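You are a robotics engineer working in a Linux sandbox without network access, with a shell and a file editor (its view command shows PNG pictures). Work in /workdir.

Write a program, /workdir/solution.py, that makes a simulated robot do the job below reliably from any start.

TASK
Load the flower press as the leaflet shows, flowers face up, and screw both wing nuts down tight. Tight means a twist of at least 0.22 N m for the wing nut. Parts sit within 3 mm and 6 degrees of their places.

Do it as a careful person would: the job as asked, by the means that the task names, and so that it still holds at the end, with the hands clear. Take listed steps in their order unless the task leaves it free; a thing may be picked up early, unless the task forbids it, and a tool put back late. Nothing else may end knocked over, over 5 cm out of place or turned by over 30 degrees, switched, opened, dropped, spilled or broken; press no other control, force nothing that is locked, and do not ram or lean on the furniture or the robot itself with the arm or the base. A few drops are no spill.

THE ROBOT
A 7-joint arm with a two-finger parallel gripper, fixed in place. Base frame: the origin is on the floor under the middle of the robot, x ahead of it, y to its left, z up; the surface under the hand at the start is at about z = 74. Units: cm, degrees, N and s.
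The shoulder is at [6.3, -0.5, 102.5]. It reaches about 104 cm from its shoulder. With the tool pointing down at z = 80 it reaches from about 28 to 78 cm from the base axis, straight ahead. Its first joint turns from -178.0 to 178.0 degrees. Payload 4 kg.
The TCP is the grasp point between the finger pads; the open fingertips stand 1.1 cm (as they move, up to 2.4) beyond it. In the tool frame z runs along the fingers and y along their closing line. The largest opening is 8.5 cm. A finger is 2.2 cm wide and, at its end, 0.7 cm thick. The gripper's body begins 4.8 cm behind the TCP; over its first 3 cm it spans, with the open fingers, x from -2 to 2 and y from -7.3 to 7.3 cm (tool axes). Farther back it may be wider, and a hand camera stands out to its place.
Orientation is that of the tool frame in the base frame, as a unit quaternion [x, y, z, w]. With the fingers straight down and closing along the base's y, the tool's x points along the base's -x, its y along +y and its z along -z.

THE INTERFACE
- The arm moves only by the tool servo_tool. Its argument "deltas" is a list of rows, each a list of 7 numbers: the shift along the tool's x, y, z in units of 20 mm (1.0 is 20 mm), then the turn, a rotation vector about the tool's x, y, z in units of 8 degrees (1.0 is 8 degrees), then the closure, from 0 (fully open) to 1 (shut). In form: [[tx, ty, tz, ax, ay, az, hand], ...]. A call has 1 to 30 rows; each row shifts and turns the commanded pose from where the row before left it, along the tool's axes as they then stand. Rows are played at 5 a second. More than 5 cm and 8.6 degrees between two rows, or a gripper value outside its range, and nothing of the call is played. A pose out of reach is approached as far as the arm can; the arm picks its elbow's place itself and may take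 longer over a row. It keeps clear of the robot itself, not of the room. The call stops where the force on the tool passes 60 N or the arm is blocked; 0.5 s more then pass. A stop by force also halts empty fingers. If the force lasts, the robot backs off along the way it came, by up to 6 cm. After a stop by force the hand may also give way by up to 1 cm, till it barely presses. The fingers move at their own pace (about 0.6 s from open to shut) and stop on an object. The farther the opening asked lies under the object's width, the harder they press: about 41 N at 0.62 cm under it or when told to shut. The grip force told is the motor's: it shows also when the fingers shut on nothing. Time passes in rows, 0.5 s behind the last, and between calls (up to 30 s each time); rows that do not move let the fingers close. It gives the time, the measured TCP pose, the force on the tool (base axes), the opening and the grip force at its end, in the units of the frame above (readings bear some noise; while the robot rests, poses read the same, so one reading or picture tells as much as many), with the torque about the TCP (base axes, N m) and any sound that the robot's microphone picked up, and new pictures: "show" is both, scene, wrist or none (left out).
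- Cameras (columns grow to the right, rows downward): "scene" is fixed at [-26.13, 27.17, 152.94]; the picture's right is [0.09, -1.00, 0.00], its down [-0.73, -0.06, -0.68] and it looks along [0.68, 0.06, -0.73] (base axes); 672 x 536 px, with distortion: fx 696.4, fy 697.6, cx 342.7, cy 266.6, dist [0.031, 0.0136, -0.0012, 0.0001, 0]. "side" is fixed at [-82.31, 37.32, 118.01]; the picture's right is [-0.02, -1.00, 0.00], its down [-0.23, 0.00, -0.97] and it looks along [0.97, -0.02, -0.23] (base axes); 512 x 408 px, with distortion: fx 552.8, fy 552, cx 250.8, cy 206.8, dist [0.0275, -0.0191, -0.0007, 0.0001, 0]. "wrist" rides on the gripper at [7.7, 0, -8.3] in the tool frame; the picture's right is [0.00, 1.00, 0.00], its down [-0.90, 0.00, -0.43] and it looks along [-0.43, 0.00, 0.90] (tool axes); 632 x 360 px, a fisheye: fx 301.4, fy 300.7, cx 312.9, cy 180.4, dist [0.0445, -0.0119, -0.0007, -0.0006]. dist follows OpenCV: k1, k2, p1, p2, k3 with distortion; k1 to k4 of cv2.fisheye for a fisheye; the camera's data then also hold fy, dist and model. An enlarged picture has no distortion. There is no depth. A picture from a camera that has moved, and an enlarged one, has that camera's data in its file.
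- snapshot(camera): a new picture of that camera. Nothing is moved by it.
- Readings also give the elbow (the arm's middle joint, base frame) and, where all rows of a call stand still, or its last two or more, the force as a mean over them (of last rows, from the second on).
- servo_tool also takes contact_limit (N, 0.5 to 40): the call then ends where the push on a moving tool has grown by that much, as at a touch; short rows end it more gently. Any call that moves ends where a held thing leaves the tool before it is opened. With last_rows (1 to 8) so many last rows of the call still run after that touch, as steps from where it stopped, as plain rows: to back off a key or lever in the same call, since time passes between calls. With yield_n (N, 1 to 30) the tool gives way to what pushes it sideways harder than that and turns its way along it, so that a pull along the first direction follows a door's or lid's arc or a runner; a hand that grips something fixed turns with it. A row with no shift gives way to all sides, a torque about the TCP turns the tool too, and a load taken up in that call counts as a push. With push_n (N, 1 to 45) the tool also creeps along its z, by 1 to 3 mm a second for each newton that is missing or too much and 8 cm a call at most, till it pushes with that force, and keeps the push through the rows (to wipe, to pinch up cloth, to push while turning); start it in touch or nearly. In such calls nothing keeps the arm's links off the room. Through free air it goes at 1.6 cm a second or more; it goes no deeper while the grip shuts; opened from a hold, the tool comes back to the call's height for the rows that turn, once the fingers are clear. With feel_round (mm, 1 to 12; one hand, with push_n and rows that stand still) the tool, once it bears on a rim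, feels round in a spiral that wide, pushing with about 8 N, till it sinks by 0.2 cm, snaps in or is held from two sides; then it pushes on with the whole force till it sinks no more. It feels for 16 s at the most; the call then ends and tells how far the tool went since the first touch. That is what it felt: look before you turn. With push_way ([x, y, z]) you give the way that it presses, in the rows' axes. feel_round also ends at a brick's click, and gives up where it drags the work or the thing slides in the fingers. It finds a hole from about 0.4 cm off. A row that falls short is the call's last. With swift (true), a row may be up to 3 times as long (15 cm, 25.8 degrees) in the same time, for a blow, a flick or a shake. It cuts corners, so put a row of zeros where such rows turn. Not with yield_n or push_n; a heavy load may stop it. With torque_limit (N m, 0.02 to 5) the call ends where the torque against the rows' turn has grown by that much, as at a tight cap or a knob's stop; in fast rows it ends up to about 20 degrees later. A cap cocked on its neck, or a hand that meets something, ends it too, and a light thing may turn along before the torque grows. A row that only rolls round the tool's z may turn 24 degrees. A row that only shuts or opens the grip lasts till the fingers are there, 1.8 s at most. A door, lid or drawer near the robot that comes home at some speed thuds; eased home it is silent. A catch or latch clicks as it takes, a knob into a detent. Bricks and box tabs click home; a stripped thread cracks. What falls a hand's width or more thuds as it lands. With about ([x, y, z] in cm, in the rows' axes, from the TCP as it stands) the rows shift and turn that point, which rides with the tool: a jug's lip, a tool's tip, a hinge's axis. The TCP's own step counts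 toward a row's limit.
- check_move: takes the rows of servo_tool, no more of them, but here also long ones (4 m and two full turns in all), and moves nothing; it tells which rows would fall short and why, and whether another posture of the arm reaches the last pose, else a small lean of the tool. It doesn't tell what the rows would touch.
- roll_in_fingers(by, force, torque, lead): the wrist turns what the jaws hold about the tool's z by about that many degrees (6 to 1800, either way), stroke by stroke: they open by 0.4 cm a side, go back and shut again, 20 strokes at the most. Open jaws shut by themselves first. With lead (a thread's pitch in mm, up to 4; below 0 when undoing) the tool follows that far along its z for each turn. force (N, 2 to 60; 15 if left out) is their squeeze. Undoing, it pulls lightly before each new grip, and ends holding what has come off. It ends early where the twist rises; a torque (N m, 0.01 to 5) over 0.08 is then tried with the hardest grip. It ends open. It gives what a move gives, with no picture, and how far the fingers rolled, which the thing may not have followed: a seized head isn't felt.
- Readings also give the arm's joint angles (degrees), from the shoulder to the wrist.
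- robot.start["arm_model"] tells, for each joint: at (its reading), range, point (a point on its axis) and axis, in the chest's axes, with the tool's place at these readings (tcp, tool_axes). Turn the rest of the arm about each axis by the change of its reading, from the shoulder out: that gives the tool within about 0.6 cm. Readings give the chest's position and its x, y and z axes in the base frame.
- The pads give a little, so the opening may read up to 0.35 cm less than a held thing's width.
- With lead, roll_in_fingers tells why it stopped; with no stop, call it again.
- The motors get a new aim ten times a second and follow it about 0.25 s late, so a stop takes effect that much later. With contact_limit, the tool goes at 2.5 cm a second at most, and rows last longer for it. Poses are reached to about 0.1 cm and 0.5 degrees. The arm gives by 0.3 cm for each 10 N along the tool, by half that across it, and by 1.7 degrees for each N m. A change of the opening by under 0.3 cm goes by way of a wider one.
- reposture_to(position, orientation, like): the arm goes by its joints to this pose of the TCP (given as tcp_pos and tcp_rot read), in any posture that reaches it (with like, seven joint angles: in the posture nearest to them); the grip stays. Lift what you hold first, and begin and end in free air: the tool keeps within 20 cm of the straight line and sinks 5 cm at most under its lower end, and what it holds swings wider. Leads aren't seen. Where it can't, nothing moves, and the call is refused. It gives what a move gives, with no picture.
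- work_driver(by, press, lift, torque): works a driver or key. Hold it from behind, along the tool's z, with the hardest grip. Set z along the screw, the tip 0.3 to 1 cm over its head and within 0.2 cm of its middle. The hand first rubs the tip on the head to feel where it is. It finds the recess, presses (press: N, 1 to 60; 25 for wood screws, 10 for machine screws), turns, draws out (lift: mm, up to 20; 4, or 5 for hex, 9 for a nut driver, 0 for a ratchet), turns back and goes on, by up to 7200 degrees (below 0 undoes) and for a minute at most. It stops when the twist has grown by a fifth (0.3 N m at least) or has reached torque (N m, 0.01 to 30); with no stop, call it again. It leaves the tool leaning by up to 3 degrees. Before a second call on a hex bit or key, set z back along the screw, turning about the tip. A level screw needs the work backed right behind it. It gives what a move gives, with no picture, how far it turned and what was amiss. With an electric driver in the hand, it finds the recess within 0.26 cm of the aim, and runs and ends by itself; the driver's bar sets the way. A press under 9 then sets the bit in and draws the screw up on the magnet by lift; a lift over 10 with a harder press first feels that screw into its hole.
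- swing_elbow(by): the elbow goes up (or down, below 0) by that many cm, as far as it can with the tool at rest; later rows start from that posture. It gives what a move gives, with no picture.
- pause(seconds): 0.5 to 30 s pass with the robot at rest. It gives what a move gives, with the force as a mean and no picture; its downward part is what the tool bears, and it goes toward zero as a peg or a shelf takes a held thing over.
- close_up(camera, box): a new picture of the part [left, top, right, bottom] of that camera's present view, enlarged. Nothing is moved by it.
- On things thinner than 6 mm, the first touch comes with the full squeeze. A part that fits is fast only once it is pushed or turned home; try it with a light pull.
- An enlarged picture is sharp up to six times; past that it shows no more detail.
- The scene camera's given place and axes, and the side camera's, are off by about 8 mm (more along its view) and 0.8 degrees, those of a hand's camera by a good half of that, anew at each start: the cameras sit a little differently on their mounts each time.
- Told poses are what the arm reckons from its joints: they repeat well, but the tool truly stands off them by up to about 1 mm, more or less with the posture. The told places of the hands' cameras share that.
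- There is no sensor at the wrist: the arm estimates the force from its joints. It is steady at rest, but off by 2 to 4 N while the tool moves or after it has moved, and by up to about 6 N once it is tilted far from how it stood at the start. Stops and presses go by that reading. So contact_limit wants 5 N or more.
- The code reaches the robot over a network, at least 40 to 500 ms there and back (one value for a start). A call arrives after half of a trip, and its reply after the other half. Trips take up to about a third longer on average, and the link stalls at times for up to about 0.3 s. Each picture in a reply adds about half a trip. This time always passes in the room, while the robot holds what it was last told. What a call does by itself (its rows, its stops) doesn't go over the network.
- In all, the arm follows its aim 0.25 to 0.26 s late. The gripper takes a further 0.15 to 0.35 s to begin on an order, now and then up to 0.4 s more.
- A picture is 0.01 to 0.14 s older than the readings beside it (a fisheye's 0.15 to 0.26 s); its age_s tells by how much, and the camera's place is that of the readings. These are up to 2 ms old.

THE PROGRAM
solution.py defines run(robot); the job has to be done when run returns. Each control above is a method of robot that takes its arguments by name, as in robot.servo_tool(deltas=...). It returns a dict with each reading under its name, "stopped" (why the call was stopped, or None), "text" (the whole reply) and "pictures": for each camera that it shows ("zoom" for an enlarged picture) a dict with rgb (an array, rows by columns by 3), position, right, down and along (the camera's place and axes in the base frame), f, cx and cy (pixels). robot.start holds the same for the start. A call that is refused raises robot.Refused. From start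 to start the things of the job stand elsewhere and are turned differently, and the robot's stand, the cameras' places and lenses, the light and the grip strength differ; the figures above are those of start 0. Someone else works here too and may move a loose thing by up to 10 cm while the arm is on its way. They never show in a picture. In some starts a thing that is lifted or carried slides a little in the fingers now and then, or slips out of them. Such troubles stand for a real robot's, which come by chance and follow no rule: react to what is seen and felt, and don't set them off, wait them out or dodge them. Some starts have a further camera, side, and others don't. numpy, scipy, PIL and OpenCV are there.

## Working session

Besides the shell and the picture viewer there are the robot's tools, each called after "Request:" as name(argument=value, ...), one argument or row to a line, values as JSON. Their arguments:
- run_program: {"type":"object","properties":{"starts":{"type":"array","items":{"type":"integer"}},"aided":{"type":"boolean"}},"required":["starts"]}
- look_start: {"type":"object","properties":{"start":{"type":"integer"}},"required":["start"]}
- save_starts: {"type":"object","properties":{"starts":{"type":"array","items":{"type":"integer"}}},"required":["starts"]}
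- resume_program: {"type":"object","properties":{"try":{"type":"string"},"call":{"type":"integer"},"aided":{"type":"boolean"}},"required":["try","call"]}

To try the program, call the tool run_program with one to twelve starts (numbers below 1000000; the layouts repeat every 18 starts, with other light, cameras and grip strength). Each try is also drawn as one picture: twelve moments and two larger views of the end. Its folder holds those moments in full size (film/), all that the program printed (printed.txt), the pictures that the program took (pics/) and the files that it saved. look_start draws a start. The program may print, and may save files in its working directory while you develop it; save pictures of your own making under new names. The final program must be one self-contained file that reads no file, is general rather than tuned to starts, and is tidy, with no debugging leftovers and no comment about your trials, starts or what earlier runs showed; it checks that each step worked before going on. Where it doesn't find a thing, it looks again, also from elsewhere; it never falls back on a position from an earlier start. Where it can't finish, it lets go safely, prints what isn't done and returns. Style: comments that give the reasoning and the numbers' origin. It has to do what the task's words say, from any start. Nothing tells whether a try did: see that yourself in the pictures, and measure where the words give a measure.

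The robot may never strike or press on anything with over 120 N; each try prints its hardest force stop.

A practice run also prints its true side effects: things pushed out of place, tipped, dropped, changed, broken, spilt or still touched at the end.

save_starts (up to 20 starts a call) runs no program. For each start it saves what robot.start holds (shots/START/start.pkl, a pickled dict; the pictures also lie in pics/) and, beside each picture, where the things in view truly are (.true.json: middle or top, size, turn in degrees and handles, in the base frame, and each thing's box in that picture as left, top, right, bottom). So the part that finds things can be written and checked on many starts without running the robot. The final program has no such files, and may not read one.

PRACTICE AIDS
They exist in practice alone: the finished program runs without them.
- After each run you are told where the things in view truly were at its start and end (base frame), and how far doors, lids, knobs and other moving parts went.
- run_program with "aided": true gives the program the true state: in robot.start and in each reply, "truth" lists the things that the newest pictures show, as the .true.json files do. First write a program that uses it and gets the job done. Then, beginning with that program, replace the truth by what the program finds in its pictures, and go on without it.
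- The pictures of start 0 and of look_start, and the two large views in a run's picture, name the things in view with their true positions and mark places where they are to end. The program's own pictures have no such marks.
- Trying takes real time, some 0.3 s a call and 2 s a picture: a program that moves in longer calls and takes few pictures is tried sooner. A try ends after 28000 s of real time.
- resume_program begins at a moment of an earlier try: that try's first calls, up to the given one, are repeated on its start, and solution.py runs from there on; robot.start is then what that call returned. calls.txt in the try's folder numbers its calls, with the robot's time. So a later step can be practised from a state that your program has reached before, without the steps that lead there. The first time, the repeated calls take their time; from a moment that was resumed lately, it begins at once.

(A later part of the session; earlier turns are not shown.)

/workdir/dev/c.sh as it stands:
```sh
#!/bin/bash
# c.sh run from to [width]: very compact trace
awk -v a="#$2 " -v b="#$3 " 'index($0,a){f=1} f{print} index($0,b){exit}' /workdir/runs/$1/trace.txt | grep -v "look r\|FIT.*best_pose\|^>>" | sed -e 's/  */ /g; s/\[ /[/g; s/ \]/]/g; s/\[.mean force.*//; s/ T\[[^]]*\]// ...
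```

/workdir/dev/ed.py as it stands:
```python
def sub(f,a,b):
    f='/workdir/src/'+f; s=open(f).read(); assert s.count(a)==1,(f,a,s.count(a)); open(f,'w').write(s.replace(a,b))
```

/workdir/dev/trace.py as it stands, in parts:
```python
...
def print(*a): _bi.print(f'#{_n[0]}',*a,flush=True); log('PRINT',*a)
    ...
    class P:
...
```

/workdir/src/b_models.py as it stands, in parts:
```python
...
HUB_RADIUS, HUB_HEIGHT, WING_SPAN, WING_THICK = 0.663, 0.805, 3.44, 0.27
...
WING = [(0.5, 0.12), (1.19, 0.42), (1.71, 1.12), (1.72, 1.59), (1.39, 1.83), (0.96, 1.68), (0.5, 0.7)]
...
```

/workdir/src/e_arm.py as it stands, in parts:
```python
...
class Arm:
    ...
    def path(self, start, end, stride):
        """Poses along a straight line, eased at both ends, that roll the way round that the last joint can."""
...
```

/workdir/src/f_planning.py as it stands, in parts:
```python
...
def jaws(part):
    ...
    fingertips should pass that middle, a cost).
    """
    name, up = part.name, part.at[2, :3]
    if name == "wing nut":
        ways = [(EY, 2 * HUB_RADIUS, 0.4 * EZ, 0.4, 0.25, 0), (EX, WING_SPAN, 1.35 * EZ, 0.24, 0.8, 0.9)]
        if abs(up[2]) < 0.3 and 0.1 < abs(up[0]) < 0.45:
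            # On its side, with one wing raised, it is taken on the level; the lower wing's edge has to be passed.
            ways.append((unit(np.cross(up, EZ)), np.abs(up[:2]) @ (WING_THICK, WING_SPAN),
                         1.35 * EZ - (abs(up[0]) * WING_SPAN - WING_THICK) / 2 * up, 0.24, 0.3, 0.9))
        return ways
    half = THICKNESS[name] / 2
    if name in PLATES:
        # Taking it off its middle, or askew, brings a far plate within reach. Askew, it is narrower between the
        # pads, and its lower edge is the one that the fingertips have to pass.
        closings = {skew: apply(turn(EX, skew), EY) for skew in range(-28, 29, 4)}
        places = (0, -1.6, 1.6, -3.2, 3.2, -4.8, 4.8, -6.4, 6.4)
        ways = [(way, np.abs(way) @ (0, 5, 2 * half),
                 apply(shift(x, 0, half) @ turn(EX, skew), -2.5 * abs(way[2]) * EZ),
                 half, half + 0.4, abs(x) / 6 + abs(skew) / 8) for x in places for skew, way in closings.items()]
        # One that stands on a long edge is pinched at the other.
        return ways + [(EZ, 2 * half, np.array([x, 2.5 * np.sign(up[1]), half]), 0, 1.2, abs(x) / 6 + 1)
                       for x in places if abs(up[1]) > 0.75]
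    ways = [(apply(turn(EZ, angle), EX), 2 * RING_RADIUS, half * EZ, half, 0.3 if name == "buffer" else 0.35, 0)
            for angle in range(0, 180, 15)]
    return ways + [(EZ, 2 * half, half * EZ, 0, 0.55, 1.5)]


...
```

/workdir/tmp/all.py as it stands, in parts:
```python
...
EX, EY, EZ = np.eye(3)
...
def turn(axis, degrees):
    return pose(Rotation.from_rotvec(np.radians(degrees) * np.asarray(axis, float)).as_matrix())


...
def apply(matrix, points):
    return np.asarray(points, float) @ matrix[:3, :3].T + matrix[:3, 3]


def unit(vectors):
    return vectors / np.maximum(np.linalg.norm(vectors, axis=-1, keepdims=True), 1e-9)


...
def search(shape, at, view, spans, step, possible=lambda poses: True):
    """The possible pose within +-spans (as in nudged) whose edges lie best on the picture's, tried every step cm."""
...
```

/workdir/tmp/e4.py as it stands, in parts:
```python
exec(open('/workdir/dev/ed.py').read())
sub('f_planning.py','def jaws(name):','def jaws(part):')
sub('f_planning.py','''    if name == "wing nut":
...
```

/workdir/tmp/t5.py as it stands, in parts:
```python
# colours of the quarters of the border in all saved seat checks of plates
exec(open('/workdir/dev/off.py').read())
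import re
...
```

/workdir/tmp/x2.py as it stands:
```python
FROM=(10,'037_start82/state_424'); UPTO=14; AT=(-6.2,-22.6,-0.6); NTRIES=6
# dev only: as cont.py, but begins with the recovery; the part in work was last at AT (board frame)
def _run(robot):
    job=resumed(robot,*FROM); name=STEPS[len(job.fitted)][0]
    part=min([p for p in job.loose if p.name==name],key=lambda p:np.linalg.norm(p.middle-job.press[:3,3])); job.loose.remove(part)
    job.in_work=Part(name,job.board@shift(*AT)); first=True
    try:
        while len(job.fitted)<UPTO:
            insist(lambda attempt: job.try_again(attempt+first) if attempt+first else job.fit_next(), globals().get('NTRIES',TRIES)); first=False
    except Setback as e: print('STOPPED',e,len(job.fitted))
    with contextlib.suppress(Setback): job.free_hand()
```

View /workdir/tmp/m2.png

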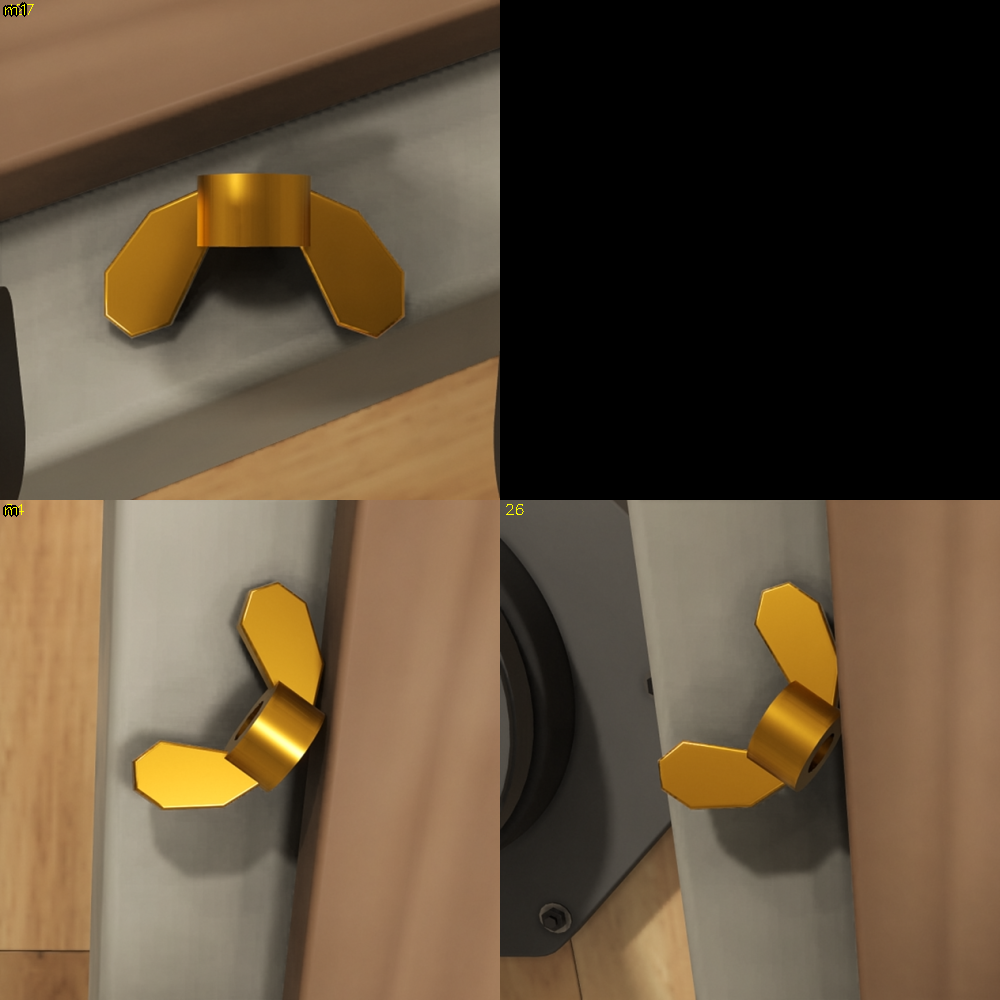

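```bash
cd /workdir && for r in runs/*_start10 runs/*_start28 runs/*_start46 runs/*_start64 runs/037_start82; do [ -f $r/trace.txt ] && { echo "== $r"; grep -A12 "GRASP wing nut" $r/trace.txt | grep -A12 "GRASP wing nut w .* -2[0-9]\.[0-9]* " | grep "GRASP\|FIT.*take\| grip \|settle\|contact_limit" | sed -e 's/  */ /g; s/ T\[[^]]*\]//; s/\[.mean force.*//' | cut -c1-170 | head -9; }; done; for r in runs/03[347]*; do grep -H "GRASP wing nut" $r/trace.txt | grep -v "tilt 180.00 roll\|tilt 179" | sed -e 's/  */ /g; s/runs.//; s/.trace.txt:GRASP wing nut//' | cut -c1-150; done
```

```text
== runs/019_start10
GRASP wing nut w 1.33 open 2.43 tool [ 11.757 -21.31 2.604] yaw 116.04 tilt 180.00 roll -33 in hand [0. 0. 2.52] yaw 0.00 tilt 180.00 next 0.0
 #311 t528.2 grip n=1 p[50.6, 43.68, 88.69] F[1.1, 1.2, 0.2] gap 2.48 0.1 j[16, 58, -13, 73, 58] 
FIT 133 take wing nut share 0.94 at [ 11.795 -21.456 0.003] yaw 116.15 tilt 0.55 moved [-0.077 -0.131 -0.08 ] [0.2 0.5 0.1]
 #314 t534.3 follow n=12 {'contact_limit': 7} p[39.38, 26.41, 77.6] F[2.4, 0.3, 1.5] gap 2.48 0.1 j[17, 111, -20, 33, 52] 
 #315 t535.5 settle n=3 p[39.46, 26.46, 77.57] F[1.3, -1.5, 3.2] gap 2.48 0.2 j[18, 110, -20, 34, 52] 
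 #316 t536.6 settle n=3 p[39.45, 26.42, 77.57] F[1.1, 1.5, 3.9] gap 2.48 0.3 j[17, 110, -20, 33, 52] 
 #317 t537.8 grip n=1 p[39.26, 26.41, 77.62] F[-0.7, 0.7, 6.4] gap 1.32 30.9 j[18, 111, -20, 33, 51] 
GRASP wing nut w 3.44 open 4.54 tool [ -6.66 -23.93 1.185] yaw 68.07 tilt 179.20 roll 40 in hand [ 1.559 -0. 1.409] yaw 90.00 tilt 63.60 next 6.0
 #398 t706.0 grip n=1 p[42.15, 54.11, 87.56] F[-0.8, 0.0, 1.5] gap 4.56 0.0 j[-59, 47, 52, 87, 61] 
== runs/020_start10
GRASP wing nut w 3.44 open 4.54 tool [ -6.976 -24.709 1.004] yaw 66.89 tilt 124.00 roll 88 in hand [0.324 0. 2.676] yaw 90.00 tilt 119.60 next 2.5
 #2 t707.4 grip n=1 p[42.14, 54.11, 87.56] F[-0.7, -0.3, 1.2] gap 4.56 0.1 j[-59, 47, 52, 87, 61] 
FIT 1 take wing nut share 0.78 at [ -6.08 -22.519 -0.167] yaw -20.77 tilt 117.14 moved [-0.018 -0.042 0.057] [ 0.7 0. -2.5]
FIT 2 take wing nut share 0.77 at [ -6.078 -22.514 -0.178] yaw -21.02 tilt 117.13 moved [-0.098 -0.079 0.234] [ 0.7 0.1 -1.9]
 #5 t717.8 follow n=11 {'contact_limit': 7} p[23.7, 37.17, 76.17] F[1.4, 1.7, -2.1] gap 4.56 0.1 j[42, 140, -37, -29, -62] 
 #6 t718.9 settle n=3 p[23.72, 37.22, 76.05] F[-1.7, 0.2, 0.1] gap 4.56 0.2 j[42, 140, -37, -29, -62] 
 #7 t720.1 settle n=3 p[23.76, 37.18, 76.01] F[-0.8, -0.7, 0.3] gap 4.56 0.2 j[42, 139, -37, -28, -62] 
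 #8 t721.3 settle n=3 p[23.75, 37.18, 76.0] F[-1.3, -1.4, -0.3] gap 4.56 0.1 j[43, 139, -37, -28, -62] 
 #9 t722.4 settle n=3 p[23.76, 37.17, 76.01] F[-3.7, -2.5, -0.5] gap 4.61 0.6 j[43, 139, -37, -28, -62] 
== runs/032_start46
GRASP wing nut w 1.33 open 2.43 tool [ 11.744 -21.456 2.541] yaw 116.16 tilt 180.00 roll -33 in hand [0. 0. 2.52] yaw 0.00 tilt 180.00 next 0.0
 #303 t567.2 grip n=1 p[49.95, 43.69, 88.72] F[-0.7, 0.6, 0.1] gap 2.44 0.1 j[13, 59, -10, 72, 37] 
FIT 170 take wing nut share 0.91 at [ 11.815 -21.44 0.046] yaw 116.10 tilt 0.79 moved [ 0.061 -0.039 0.025] [ 0. 0.8 -0.1]
FIT 171 take wing nut share 0.91 at [ 11.815 -21.44 0.046] yaw 116.10 tilt 0.78 moved [0.04 0.116 0.235] [ 0. 0.8 -0.1]
 #306 t573.2 follow n=11 {'contact_limit': 7} p[39.51, 26.33, 77.72] F[-1.1, 0.7, 0.8] gap 2.44 0.1 j[11, 110, -13, 32, 45] 
 #307 t574.5 settle n=3 p[39.54, 26.33, 77.63] F[-1.1, 0.3, 0.1] gap 2.44 0.0 j[11, 110, -13, 32, 45] 
 #308 t575.7 settle n=3 p[39.55, 26.33, 77.63] F[-0.2, 0.8, 0.7] gap 2.44 0.0 j[10, 110, -13, 33, 45] 
 #309 t576.9 settle n=3 p[39.46, 26.3, 77.62] F[-0.6, 1.4, 0.0] gap 2.44 0.0 j[11, 110, -12, 32, 45] 
 #310 t578.2 grip n=1 p[39.45, 26.29, 77.61] F[-0.8, 1.5, 0.1] gap 1.32 29.9 j[11, 110, -12, 32, 45] 
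== runs/034_start64
GRASP wing nut w 1.33 open 2.43 tool [ 11.734 -21.434 2.423] yaw 116.36 tilt 180.00 roll -33 in hand [0. 0. 2.52] yaw -0.00 tilt 180.00 next 0.0
 #306 t561.7 grip n=1 p[50.77, 43.69, 88.83] F[-0.1, 1.0, 1.1] gap 2.43 0.1 j[11, 57, -9, 73, 57] 
FIT 170 take wing nut share 0.90 at [ 11.797 -21.432 -0.117] yaw 116.23 tilt 1.22 moved [ 0.046 -0.043 -0.02 ] [-0.1 1.2 -0.1]
FIT 171 take wing nut share 0.90 at [ 11.798 -21.434 -0.121] yaw 116.21 tilt 1.25 moved [0.024 0.109 0.256] [-0.1 1.3 -0.1]
 #309 t567.7 follow n=12 {'contact_limit': 7} p[39.44, 26.29, 77.74] F[0.5, -2.4, -0.5] gap 2.43 0.1 j[14, 111, -17, 32, 49] 
 #310 t568.9 settle n=3 p[39.46, 26.31, 77.6] F[0.4, -2.5, -0.7] gap 2.43 0.0 j[14, 111, -17, 32, 49] 
 #311 t570.1 grip n=1 p[39.46, 26.31, 77.61] F[0.6, -2.7, -0.8] gap 1.32 42.0 j[14, 111, -17, 32, 49] 
GRASP wing nut w 3.44 open 4.54 tool [ -7.058 -24.697 0.975] yaw 68.30 tilt 124.00 roll 87 in hand [ 0.224 -0. 2.675] yaw 90.00 tilt 119.56 next 2.5
 #394 t738.8 grip n=1 p[42.06, 54.11, 87.6] F[0.4, 1.1, 1.0] gap 4.51 0.1 j[-66, 48, 58, 88, 49] 
== runs/037_start82
GRASP wing nut w 1.33 open 2.43 tool [ 11.741 -21.341 2.567] yaw 116.15 tilt 180.00 roll -33 in hand [0. 0. 2.52] yaw 0.00 tilt 180.00 next 0.0
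 #328 t725.6 grip n=1 p[50.14, 43.73, 88.8] F[1.1, 0.9, 0.4] gap 2.46 0.1 j[27, 58, -22, 74, 44] 
FIT 127 take wing nut share 0.89 at [ 11.771 -21.42 0.058] yaw 116.22 tilt 0.89 moved [-0.035 -0.078 0.011] [0.2 0.9 0.1]
FIT 128 take wing nut share 0.89 at [ 11.772 -21.422 0.055] yaw 116.22 tilt 0.91 moved [0.032 0.12 0.218] [0.2 0.9 0.1]
 #331 t733.0 follow n=12 {'contact_limit': 7} p[39.56, 26.41, 77.9] F[0.0, 0.4, -0.3] gap 2.46 0.0 j[23, 110, -25, 35, 57] 
 #332 t734.5 settle n=3 p[39.55, 26.39, 77.69] F[0.9, 0.4, 0.2] gap 2.46 0.1 j[23, 110, -26, 35, 57] 
 #333 t736.1 settle n=3 p[39.52, 26.35, 77.69] F[1.0, -0.3, -0.4] gap 2.46 0.1 j[22, 111, -25, 34, 57] 
 #334 t737.6 grip n=1 p[39.52, 26.34, 77.67] F[1.0, -0.4, 0.0] gap 1.33 30.9 j[22, 111, -25, 34, 57] 
GRASP wing nut w 3.44 open 4.54 tool [ -7.055 -24.687 1.036] yaw 67.15 tilt 124.00 roll 87 in hand [0.325 0. 2.674] yaw 90.00 tilt 119.48 next 2.5
033_start57 w 3.44 open 4.54 tool [ 0.324 -23.19 2.198] yaw 117.95 tilt 173.00 roll -19 in hand [-0.165 0. 3.349] yaw -90.00 tilt 173.00 next 0.0
033_start57 w 1.33 open 2.43 tool [ -6.342 -23.483 1.685] yaw 70.83 tilt 157.10 roll 43 in hand [0.024 0. 2.819] yaw -180.00 tilt 176.50 next 0.0
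034_start63 w 3.44 open 4.54 tool [-9.15 7.179 2.833] yaw 108.67 tilt 173.00 roll -6 in hand [-0.165 -0. 2.849] yaw -90.00 tilt 173.00 next 0.0
034_start64 w 3.44 open 4.54 tool [ -7.058 -24.697 0.975] yaw 68.30 tilt 124.00 roll 87 in hand [ 0.224 -0. 2.675] yaw 90.00 tilt 119.56 next 2.5
034_start66 w 3.44 open 4.54 tool [3.287 6.529 3.378] yaw 128.21 tilt 173.00 roll -40 in hand [ 0.165 -0. 3.399] yaw -90.00 tilt 173.00 next 0.0
034_start67 w 1.33 open 2.43 tool [-1.256 8.303 2.566] yaw 108.45 tilt 173.00 roll -19 in hand [-0.049 -0. 2.517] yaw -0.00 tilt 173.00 next 0.0
034_start67 w 3.44 open 4.54 tool [ 5.731 -23.332 1.839] yaw 157.40 tilt 165.79 roll -78 in hand [0.131 0. 2.953] yaw 90.00 tilt 174.45 next 0.0
037_start75 w 3.44 open 4.54 tool [ 0.357 -23.254 2.144] yaw 118.02 tilt 173.00 roll -19 in hand [-0.165 0. 3.349] yaw -90.00 tilt 173.00 next 0.0
037_start75 w 1.33 open 2.43 tool [ -6.342 -23.537 1.677] yaw 70.97 tilt 157.10 roll 43 in hand [0.023 0. 2.819] yaw 180.00 tilt 176.72 next 0.0
037_start81 w 3.44 open 4.54 tool [-9.192 7.21 2.85 ] yaw 108.77 tilt 173.00 roll -6 in hand [-0.165 0. 2.849] yaw -90.00 tilt 173.00 next 0.0
037_start82 w 3.44 open 4.54 tool [ -7.055 -24.687 1.036] yaw 67.15 tilt 124.00 roll 87 in hand [0.325 0. 2.674] yaw 90.00 tilt 119.48 next 2.5
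```

```bash
cd /workdir && for r in runs/020_start10 runs/032_start46 runs/034_start64 runs/037_start82; do echo "== $r"; tac $r/trace.txt | grep -B22 "GRASP wing nut .* -2[34]\.[0-9]* .*tilt 1[2-6]" | tail -23 | tac | grep "GRASP\|FIT\| grip \|settle\|contact_limit" | sed -e 's/  */ /g; s/ T\[[^]]*\]//; s/\[.mean force.*//; s/ j\[.*//' | cut -c1-150 | head -13; done; grep -h "FIT.*best_pose wing nut.* -22\.[0-9]" runs/037_start82/trace.txt runs/034_start64/trace.txt | sed -e 's/  */ /g' | cut -c1-120 | sort -k7 -r | head -6
```

```text
== runs/020_start10
GRASP wing nut w 3.44 open 4.54 tool [ -6.976 -24.709 1.004] yaw 66.89 tilt 124.00 roll 88 in hand [0.324 0. 2.676] yaw 90.00 tilt 119.60 next 2.5
 #2 t707.4 grip n=1 p[42.14, 54.11, 87.56] F[-0.7, -0.3, 1.2] gap 4.56 0.1
FIT 1 take wing nut share 0.78 at [ -6.08 -22.519 -0.167] yaw -20.77 tilt 117.14 moved [-0.018 -0.042 0.057] [ 0.7 0. -2.5]
FIT 2 take wing nut share 0.77 at [ -6.078 -22.514 -0.178] yaw -21.02 tilt 117.13 moved [-0.098 -0.079 0.234] [ 0.7 0.1 -1.9]
 #5 t717.8 follow n=11 {'contact_limit': 7} p[23.7, 37.17, 76.17] F[1.4, 1.7, -2.1] gap 4.56 0.1
 #6 t718.9 settle n=3 p[23.72, 37.22, 76.05] F[-1.7, 0.2, 0.1] gap 4.56 0.2
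 #7 t720.1 settle n=3 p[23.76, 37.18, 76.01] F[-0.8, -0.7, 0.3] gap 4.56 0.2
 #8 t721.3 settle n=3 p[23.75, 37.18, 76.0] F[-1.3, -1.4, -0.3] gap 4.56 0.1
 #9 t722.4 settle n=3 p[23.76, 37.17, 76.01] F[-3.7, -2.5, -0.5] gap 4.61 0.6
 #10 t723.6 settle n=3 p[23.77, 37.13, 76.02] F[-3.3, -3.4, 0.6] gap 4.61 1.0
 #11 t724.8 settle n=3 p[23.77, 37.15, 76.02] F[-4.1, -3.5, 0.5] gap 4.61 2.1
 #12 t726.1 grip n=1 p[23.91, 36.61, 76.09] F[-6.5, -10.7, 3.3] gap 3.49 31.0
 #15 t736.5 follow n=10 {'contact_limit': 7} p[35.9, 41.74, 77.73] F[0.4, 0.4, 5.4] gap 3.49 30.9
== runs/032_start46
GRASP wing nut w 3.44 open 4.54 tool [ -7.067 -24.751 1.057] yaw 67.34 tilt 124.00 roll 88 in hand [0.225 0. 2.674] yaw 90.00 tilt 119.50 next 2.5
 #396 t754.0 grip n=1 p[42.08, 54.17, 87.65] F[-1.4, 1.3, -0.7] gap 4.56 0.0
FIT 194 take wing nut share 0.79 at [ -6.233 -22.53 -0.073] yaw -21.07 tilt 116.64 moved [0.004 0.063 0.179] [ 0.1 0.2 -2. ]
FIT 195 take wing nut share 0.80 at [ -6.231 -22.524 -0.086] yaw -21.31 tilt 116.66 moved [-0.078 -0.048 0.259] [ 0.2 0.2 -1.5]
 #399 t762.5 follow n=12 {'contact_limit': 7} p[23.77, 37.24, 76.4] F[-2.5, 0.4, 0.7] gap 4.56 0.0
 #400 t763.8 settle n=3 p[23.82, 37.37, 76.26] F[-1.8, 0.7, 1.2] gap 4.56 0.0
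 #401 t765.0 settle n=3 p[23.81, 37.38, 76.26] F[-2.0, 1.0, 1.0] gap 4.56 0.1
 #402 t766.2 settle n=3 p[23.82, 37.26, 76.24] F[-2.4, 1.5, 1.0] gap 4.56 0.1
 #403 t767.5 settle n=3 p[23.87, 37.31, 76.22] F[-2.9, 0.8, 0.4] gap 4.56 0.0
 #404 t768.7 settle n=3 p[23.8, 37.35, 76.23] F[-2.8, 0.0, 0.5] gap 4.56 0.1
 #405 t770.0 settle n=3 p[23.9, 37.35, 76.24] F[-2.4, 0.4, -0.5] gap 4.56 0.1
 #406 t771.2 grip n=1 p[23.91, 37.33, 76.27] F[-1.8, 1.0, 1.2] gap 3.44 30.1
 #409 t781.7 follow n=10 {'contact_limit': 7} p[35.91, 41.56, 77.59] F[0.0, -1.4, 1.2] gap 3.44 29.8
== runs/034_start64
GRASP wing nut w 3.44 open 4.54 tool [ -7.058 -24.697 0.975] yaw 68.30 tilt 124.00 roll 87 in hand [ 0.224 -0. 2.675] yaw 90.00 tilt 119.56 next 2.5
 #394 t738.8 grip n=1 p[42.06, 54.11, 87.6] F[0.4, 1.1, 1.0] gap 4.51 0.1
FIT 189 take wing nut share 0.69 at [ -6.241 -22.528 -0.221] yaw -23.31 tilt 116.30 moved [-0.049 0.048 0.114] [-0.1 -0. 2.8]
FIT 190 take wing nut share 0.70 at [ -6.24 -22.527 -0.223] yaw -23.43 tilt 116.38 moved [-0.049 -0.028 0.175] [-0.1 -0. 3.1]
 #397 t747.3 follow n=11 {'contact_limit': 7} p[23.64, 37.52, 76.36] F[-0.1, -1.6, 0.0] gap 4.51 0.0
 #398 t748.5 settle n=3 p[23.71, 37.45, 76.31] F[-0.4, -0.7, 1.0] gap 4.56 0.4
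 #399 t749.6 settle n=3 p[23.71, 37.45, 76.31] F[-0.3, -0.6, 1.1] gap 4.56 0.2
 #400 t750.8 settle n=3 p[23.76, 37.46, 76.3] F[-2.2, -1.6, 2.9] gap 4.56 0.3
 #401 t752.0 settle n=3 p[23.77, 37.5, 76.28] F[-1.9, -1.9, 3.1] gap 4.56 0.0
 #402 t753.2 grip n=1 p[23.7, 37.7, 76.32] F[-2.8, 0.3, 3.9] gap 3.43 41.9
 #405 t763.5 follow n=10 {'contact_limit': 7} p[35.91, 41.66, 77.63] F[2.7, -0.9, 3.1] gap 3.43 41.5
 #406 t764.7 settle n=3 p[35.91, 41.66, 77.63] F[0.8, -0.6, 4.5] gap 3.43 41.5
 #407 t765.9 settle n=3 p[35.91, 41.66, 77.63] F[0.9, -0.7, 4.5] gap 3.43 41.9
== runs/037_start82
GRASP wing nut w 3.44 open 4.54 tool [ -7.055 -24.687 1.036] yaw 67.15 tilt 124.00 roll 87 in hand [0.325 0. 2.674] yaw 90.00 tilt 119.48 next 2.5
 #425 t951.3 grip n=1 p[42.21, 54.09, 87.71] F[0.6, -0.5, -0.2] gap 4.56 0.0
FIT 147 take wing nut share 0.73 at [ -6.267 -22.59 -0.122] yaw -22.89 tilt 116.20 moved [-0.157 -0.033 0.068] [-0.3 0.2 2.9]
FIT 148 take wing nut share 0.86 at [ -6.237 -22.606 -0.084] yaw -19.26 tilt 117.49 moved [-0.004 -0.004 0.105] [ 1. -0.4 -6.2]
 #428 t960.9 follow n=11 {'contact_limit': 7} p[23.68, 37.05, 76.34] F[-0.1, 2.7, -1.0] gap 4.56 0.1
 #429 t962.4 settle n=3 p[23.8, 37.08, 76.25] F[0.6, 3.2, -0.6] gap 4.56 0.1
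 #430 t964.0 grip n=1 p[23.87, 37.01, 76.37] F[0.4, 0.2, 3.4] gap 2.15 0.0
 #432 t973.8 grip n=1 p[21.66, 37.1, 89.92] F[0.9, 3.0, -0.3] gap 8.46 0.1
 #436 t983.8 grip n=1 p[49.34, 44.32, 91.28] F[0.0, 1.0, -2.1] gap 8.46 0.1
FIT 48 best_pose wing nut share 0.97 at [ -6.179 -22.455 -0.19 ] yaw -21.79 tilt 116.51 moved [0.002 0.016 0.054] [ 0. -
FIT 73 best_pose wing nut share 0.94 at [ -6.172 -22.528 -0.335] yaw -22.06 tilt 116.44 moved [-0.008 0.007 -0.038] [0.3
FIT 72 best_pose wing nut share 0.92 at [ -6.142 -22.553 -0.377] yaw -21.92 tilt 116.32 moved [-0.005 -0.032 -0.081] [0.
FIT 45 best_pose wing nut share 0.91 at [ -6.169 -22.467 -0.243] yaw -21.77 tilt 116.48 moved [-0.084 -0. 0.281] [14.6 2
FIT 44 best_pose wing nut share 0.91 at [ -6.169 -22.467 -0.243] yaw -21.76 tilt 116.49 moved [0.002 0.057 0.101] [-0.1 
FIT 43 best_pose wing nut share 0.90 at [ -6.169 -22.467 -0.244] yaw -21.76 tilt 116.50 moved [ 0.051 -0.027 0.019] [-2.
```

```bash
cd /workdir && cat > tmp/e.py <<'EOF'
import sys; sys.path.insert(0,'/workdir/dev')
from ed import sub
sub('f_planning.py','''                         1.35 * EZ - (abs(up[0]) * WING_SPAN - WING_THICK) / 2 * up, 0.24, 0.3, 0.9))
        return ways
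''','''                         1.35 * EZ - (abs(up[0]) * WING_SPAN - WING_THICK) / 2 * up, 0.24, 0.3, 0.9))
        if abs(up[1]) > 0.8:
            # On its side and close to something, it may have to be taken askew: by a wing's tip and the other's flank.
            rim = np.array([(side * x, 0, z) for x, z in WING for side in (-1, 1)])
            for skew in (-45, -30, -15, 15, 30, 45):
                way = unit(np.cross(up, np.cross(apply(turn(EY, skew), EX), up)))
                a, b = rim[(rim @ way).argmin()], rim[(rim @ way).argmax()]
                ways.append((way, (b - a) @ way, (a + b) / 2 - abs((b - a) @ up) / 2 * up,
                             abs((b - a) @ np.cross(way, up)) / 2, 0.4, 4))
        return ways
''')
EOF
python3 tmp/e.py; awk 'length>120{print FILENAME": "FNR}' src/*.py; dev/exp.sh tmp/x2.py
```

```text
(no output)
```

Request:
resume_program(
  try="037_start82",
  call=431,
)

```text
start 82: the program ran to its end; ended at 1616 s after 296 calls; force stops 0; side effects: wing nut on the floor; picture: runs/040_start82/film.png
truly, at the start (base frame, cm): felt pad middle [17.8, 53.2, 76.2], turned -45.0 degrees; yellow flower card middle [55.3, 27.0, 76.1], turned -45.0 degrees; felt pad middle [23.5, 58.8, 76.2], turned -45.0 degrees; blue flower card middle [49.6, 21.4, 76.1], turned -45.0 degrees; felt pad middle [29.1, 64.5, 76.2], turned -45.0 degrees; pink flower card middle [61.0, 32.7, 76.1], turned -45.0 degrees; felt pad middle [34.8, 70.1, 76.2], turned -45.0 degrees; press lid middle [66.6, 38.3, 76.5], turned -45.0 degrees; rubber buffer middle [40.0, 37.2, 75.6], turned 58.0 degrees; washer middle [37.6, 45.1, 76.2], turned 135.0 degrees; rubber buffer middle [35.9, 48.4, 75.6], turned -167.0 degrees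; washer middle [41.6, 41.2, 76.2], turned 135.0 degrees; wing nut middle [39.5, 26.4, 76.1], turned -109.0 degrees; wing nut middle [25.2, 38.0, 74.5], turned -67.0 degrees; press base middle [46.3, 49.9, 78.5], turned -45.0 degrees; press board middle [49.9, 53.4, 75.1], turned -45.0 degrees
truly, at the end (base frame, cm): felt pad middle [46.3, 49.8, 78.9], turned -45.0 degrees; yellow flower card middle [46.3, 49.9, 77.1], turned -44.0 degrees; felt pad middle [46.3, 49.9, 78.2], turned -44.0 degrees; blue flower card middle [46.3, 49.9, 77.8], turned -44.0 degrees; felt pad middle [46.4, 49.9, 76.8], turned -45.0 degrees; pink flower card middle [46.3, 49.8, 78.5], turned -45.0 degrees; felt pad middle [46.4, 49.9, 77.5], turned -44.0 degrees; press lid middle [46.3, 49.8, 79.6], turned -45.0 degrees; rubber buffer middle [50.6, 45.7, 80.5], turned 67.0 degrees; washer middle [42.1, 54.0, 81.0], turned 121.0 degrees; rubber buffer middle [42.1, 54.0, 80.5], turned -158.0 degrees; washer middle [50.6, 45.7, 81.0], turned 143.0 degrees; wing nut middle [42.2, 54.0, 82.0], turned -42.0 degrees; wing nut middle [-35.2, 80.5, 0.6], turned 93.0 degrees; press base middle [46.4, 49.9, 78.5], turned -45.0 degrees; press board middle [49.9, 53.4, 75.1], turned -45.0 degrees
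#37 Trying again: the fingers did not close on the wing nut.
#94 Trying again: a wing nut is not in sight.
#142 Trying again: a wing nut is not in sight.
#190 Trying again: no wing nut is in sight.
#246 Trying again: no wing nut is in sight.
#295 STOPPED no wing nut is in sight 13
#296 end cpu 52
```

```bash
cd /workdir && dev/c.sh 040_start82 25 38 250 | head -24; grep -h "best_pose wing" runs/040_start82/trace.txt | head -8 | tail -4| sed -e 's/  */ /g' | cut -c1-120; ls runs/040_start82/fits | grep take
```

```text
 #25 follow n=5 p[30.96, 38.28, 82.86] F[-0.7, 0.2, -1.3] gap 8.5 0.0 
GRASP wing nut w 3.10 open 4.20 tool [-7.29 -23.27 1.01] yaw 85.85 tilt 180.00 roll 23 in hand [1.52 0.65 1.43] yaw 120.85 tilt 82.05 next 10.0
 #27 grip n=1 p[30.96, 38.28, 82.87] F[0.2, 0.1, -1.7] gap 4.25 0.1 
 #28 follow n=16 p[24.71, 38.51, 79.12] F[0.2, 0.1, -0.5] gap 4.25 0.1 
FIT 8 take wing nut share 0.86 at [-6.50 -21.92 -0.46] yaw -34.92 tilt 98.06 moved [-0.06 -0.09 -0.04] [0.1 0.1 0.2]
FIT 9 take wing nut share 0.85 at [-6.50 -21.92 -0.46] yaw -34.91 tilt 98.09 moved [0.03 0.02 0.09] [0.2 0.1 0.3]
 #30 follow n=12 {'contact_limit': 7} p[24.67, 38.49, 76.27] F[-0.5, -0.2, 1.0] gap 4.25 0.1 
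 #31 settle n=3 p[24.68, 38.47, 76.23] F[0.9, 0.4, 2.4] gap 4.25 0.4 
 #32 settle n=3 p[24.68, 38.46, 76.23] F[1.1, -0.7, 5.4] gap 4.25 0.3 
 #33 settle n=3 p[24.67, 38.47, 76.22] F[0.5, -0.9, 7.2] gap 4.25 0.9 
 #34 settle n=3 p[24.66, 38.47, 76.22] F[0.4, 0.0, 9.1] gap 4.25 1.1 
 #35 settle n=3 p[24.66, 38.49, 76.2] F[-0.1, -0.5, 11.3] gap 4.29 1.5 
 #36 settle n=3 p[24.65, 38.5, 76.2] F[-0.4, -0.6, 13.5] gap 4.33 2.5 
 #37 grip n=1 p[24.48, 38.79, 76.39] F[-3.2, 1.2, 16.2] gap 1.76 4.4 
!! take: the fingers did not close on the wing nut
!! fit_next: the fingers did not close on the wing nut
!! try_again: the fingers did not close on the wing nut
PRINT Trying again: the fingers did not close on the wing nut.
 #38 grip n=1 p[24.48, 38.78, 76.39] F[-0.6, -0.2, -0.2] gap 2.85 0.1 
FIT 5 best_pose wing nut share 0.89 at [ -6.53 -21.808 -0.406] yaw -35.38 tilt 97.93 moved [ 0.034 -0.042 -0.089] [ 0.6 
FIT 6 best_pose wing nut share 0.88 at [ -6.538 -21.827 -0.324] yaw -35.73 tilt 98.07 moved [-0.02 -0.007 0.082] [ 0.1 -
FIT 7 best_pose wing nut share 0.92 at [ -6.529 -21.807 -0.422] yaw -35.00 tilt 97.95 moved [ 0. -0. -0.016] [ 0.1 0.1 -
FIT 10 best_pose wing nut share 0.96 at [-5.849 0.064 5.965] yaw -176.91 tilt 0.07 moved [-0.15 -0.081 -0.41 ] [8. 0.2 0
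008_29_take.jpg
009_29_take.jpg
```

```bash
cd /workdir && cat > dev/grasps.py <<'EOF'
# push on the fingertips before and after closing, for all grasps with a push or a failure
import re,sys,glob,numpy as np,collections
tot=collections.Counter(); P=collections.defaultdict(list)
for run in sorted(sum([glob.glob(f'/workdir/runs/{p}_*') for p in sys.argv[1:]],[])):
    try: L=open(run+'/trace.txt').read().split('\n')
    except OSError: continue
    for i,l in enumerate(L):
        m=re.match(r'GRASP (\w+(?: pad| card| nut)?) w (\S+).*tool \[(.*?)\] yaw \S+ tilt (\S+)',l)
        if not m: continue
        F=[];res=None
        for k in range(i+1,min(i+30,len(L))):
            x=L[k]; f=re.search(r'#\d+ t\S+ (\w+) .*? F\[(.*?)\].* gap (\S+) (\S+)',x)
            if x.startswith('!!'): res=x[8:30]; break
            if f: F.append((f.group(1),float(f.group(2).split(',')[2]),'contact_limit' in x,f.group(3),f.group(4)))
            if f and f.group(1)=='grip' and any(c for _,_,c,_,_ in F):
                res=next((y[8:40] for y in L[k+1:k+3] if y.startswith('!!')),'ok'); break
        c=[j for j,f in enumerate(F) if f[2]]
        if not c or F[-1][0]!='grip': continue
        free=F[c[0]-1][1]; push=F[-2][1]-free; after=F[-1][1]-free; P[m.group(1)].append(push)
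        if push>4 or after>6 or 'close' in res or (m.group(1) in('washer','wing nut') and float(m.group(4))<150): print(run[14:],m.group(1),m.group(2),'z',m.group(3).split()[2][:4],'tilt',m.group(4)[:3],f'push {push:.1f} {after:.1f}',F[-1][3:],res)
for k,v in P.items(): print(k,len(v),np.percentile(v,[1,50,95]).round(1))
EOF
python3 dev/grasps.py '02[0-9]' '03[0-9]' 040 | cut -c1-130 | tail -70
```

```text
020_start10 wing nut 3.44 z 1.00 tilt 124 push 2.7 5.5 ('3.49', '31.0') ok
032_start46 wing nut 3.44 z 1.05 tilt 124 push -1.4 0.3 ('3.44', '30.1') ok
033_start50 washer 1.91 z 3.06 tilt 180 push 0.9 3.9 ('1.22', '0.0')  the fingers did not close on th
033_start50 washer 1.91 z 3.09 tilt 180 push -0.8 2.0 ('1.33', '0.0')  the fingers did not close on th
033_start50 washer 1.91 z 3.12 tilt 180 push -0.1 3.7 ('1.19', '0.3')  the fingers did not close on th
033_start50 washer 1.91 z 3.05 tilt 180 push 0.3 0.5 ('1.16', '1.3')  the fingers did not close on th
033_start50 washer 1.91 z 3.11 tilt 180 push 0.1 1.6 ('1.09', '0.4')  the fingers did not close on th
033_start50 washer 1.91 z 3.09 tilt 180 push 0.2 2.6 ('1.29', '0.1')  the fingers did not close on th
033_start50 washer 1.91 z 3.07 tilt 180 push 0.0 2.9 ('1.39', '2.2')  the fingers did not close on th
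033_start50 washer 1.91 z 3.08 tilt 180 push 0.0 2.8 ('1.33', '0.1')  the fingers did not close on th
033_start50 washer 1.91 z 3.11 tilt 180 push 0.2 3.2 ('1.36', '0.6')  the fingers did not close on th
033_start56 washer 1.91 z 7.31 tilt 138 push 7.3 7.5 ('1.8', '11.5') ok
034_start64 wing nut 3.44 z 0.97 tilt 124 push 3.2 4.0 ('3.43', '41.9') ok
034_start66 buffer 1.91 z 2.43 tilt 173 push 7.2 7.4 ('1.89', '12.6') ok
034_start66 buffer 1.91 z 2.38 tilt 165 push 7.7 7.4 ('1.82', '12.1') ok
034_start71 yellow card 5.00 z 2.13 tilt 176 push 0.8 3.2 ('4.9', '0.5')  the fingers did not close on th
034_start71 yellow card 5.00 z 2.10 tilt 177 push 0.4 3.3 ('4.83', '0.8')  the fingers did not close on th
034_start71 yellow card 5.00 z 2.10 tilt 178 push 0.4 2.3 ('4.83', '0.1')  the fingers did not close on th
037_start75 wing nut 3.44 z 2.14 tilt 173 push 7.2 8.1 ('3.45', '38.0') ok
037_start75 wing nut 1.33 z 1.67 tilt 157 push 13.0 14.9 ('1.32', '37.4') ok
037_start82 wing nut 3.44 z 1.03 tilt 124 push -0.5 3.5 ('2.15', '0.0')  the fingers did not close on th
040_start82 wing nut 3.10 z 1.01 tilt 180 push 14.0 16.7 ('1.76', '4.4')  the fingers did not close on th
wing nut 92 [-2.1  0.   2.7]
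felt pad 182 [-2.2  0.1  1.6]
yellow card 58 [-2.4  0.4  2.1]
blue card 44 [-1.6  0.6  2.2]
pink card 46 [-2.1  0.2  1.8]
lid 52 [-2.5  0.2  1.8]
buffer 91 [-2.1  0.2  2.6]
washer 92 [-2.2  0.1  2.5]
```

```bash
cd /workdir; ls; ls dev; wc -l src/*.py
```

```text
__pycache__
dev
pics
runs
shots
solution.py
src
start0
tmp
ba0.py
build.sh
c.sh
cont.py
cont2.py
e1.py
e2.py
e3.py
e4.py
e5.py
ed.py
exp.sh
g.sh
geo1.py
geo2.py
geo3.py
grasps.py
inject.py
lib0.py
load.py
mont.py
nuts.py
off.py
rec.sh
t1.py
t2.py
t3.py
t4.py
t5.py
t6.py
trace.py
tt.sh
vis.py
vm.py
   190 src/a_geometry.py
    99 src/b_models.py
   150 src/c_vision.py
   356 src/d_finding.py
   198 src/e_arm.py
   208 src/f_planning.py
   557 src/g_job.py
   210 src/h_nuts.py
  1968 total
[ctx5] exp 023 (resume 022_start8 call 418): with push_n>=10 the hand does not ride up on a flat washer; lift NOT confirmed (rows only unloaded the arm)
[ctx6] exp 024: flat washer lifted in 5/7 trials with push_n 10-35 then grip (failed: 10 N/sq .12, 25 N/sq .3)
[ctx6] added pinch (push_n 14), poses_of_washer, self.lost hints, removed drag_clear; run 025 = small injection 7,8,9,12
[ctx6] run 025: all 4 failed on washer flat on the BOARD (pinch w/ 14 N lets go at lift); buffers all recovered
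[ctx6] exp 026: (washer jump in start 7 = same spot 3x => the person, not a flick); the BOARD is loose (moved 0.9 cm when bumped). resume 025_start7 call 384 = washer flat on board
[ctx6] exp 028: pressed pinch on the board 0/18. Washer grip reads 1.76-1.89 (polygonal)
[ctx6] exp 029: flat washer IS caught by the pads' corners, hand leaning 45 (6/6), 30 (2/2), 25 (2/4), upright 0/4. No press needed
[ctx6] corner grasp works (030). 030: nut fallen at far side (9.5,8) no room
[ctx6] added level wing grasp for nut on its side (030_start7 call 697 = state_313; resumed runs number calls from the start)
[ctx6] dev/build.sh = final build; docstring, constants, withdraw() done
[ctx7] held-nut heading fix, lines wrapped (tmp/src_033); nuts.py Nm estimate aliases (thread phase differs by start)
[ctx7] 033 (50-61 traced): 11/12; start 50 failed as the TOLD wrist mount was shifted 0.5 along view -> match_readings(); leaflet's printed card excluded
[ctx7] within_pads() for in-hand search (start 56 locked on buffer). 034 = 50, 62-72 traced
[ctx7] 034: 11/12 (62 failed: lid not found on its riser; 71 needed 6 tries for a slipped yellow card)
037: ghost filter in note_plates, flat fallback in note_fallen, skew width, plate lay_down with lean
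```

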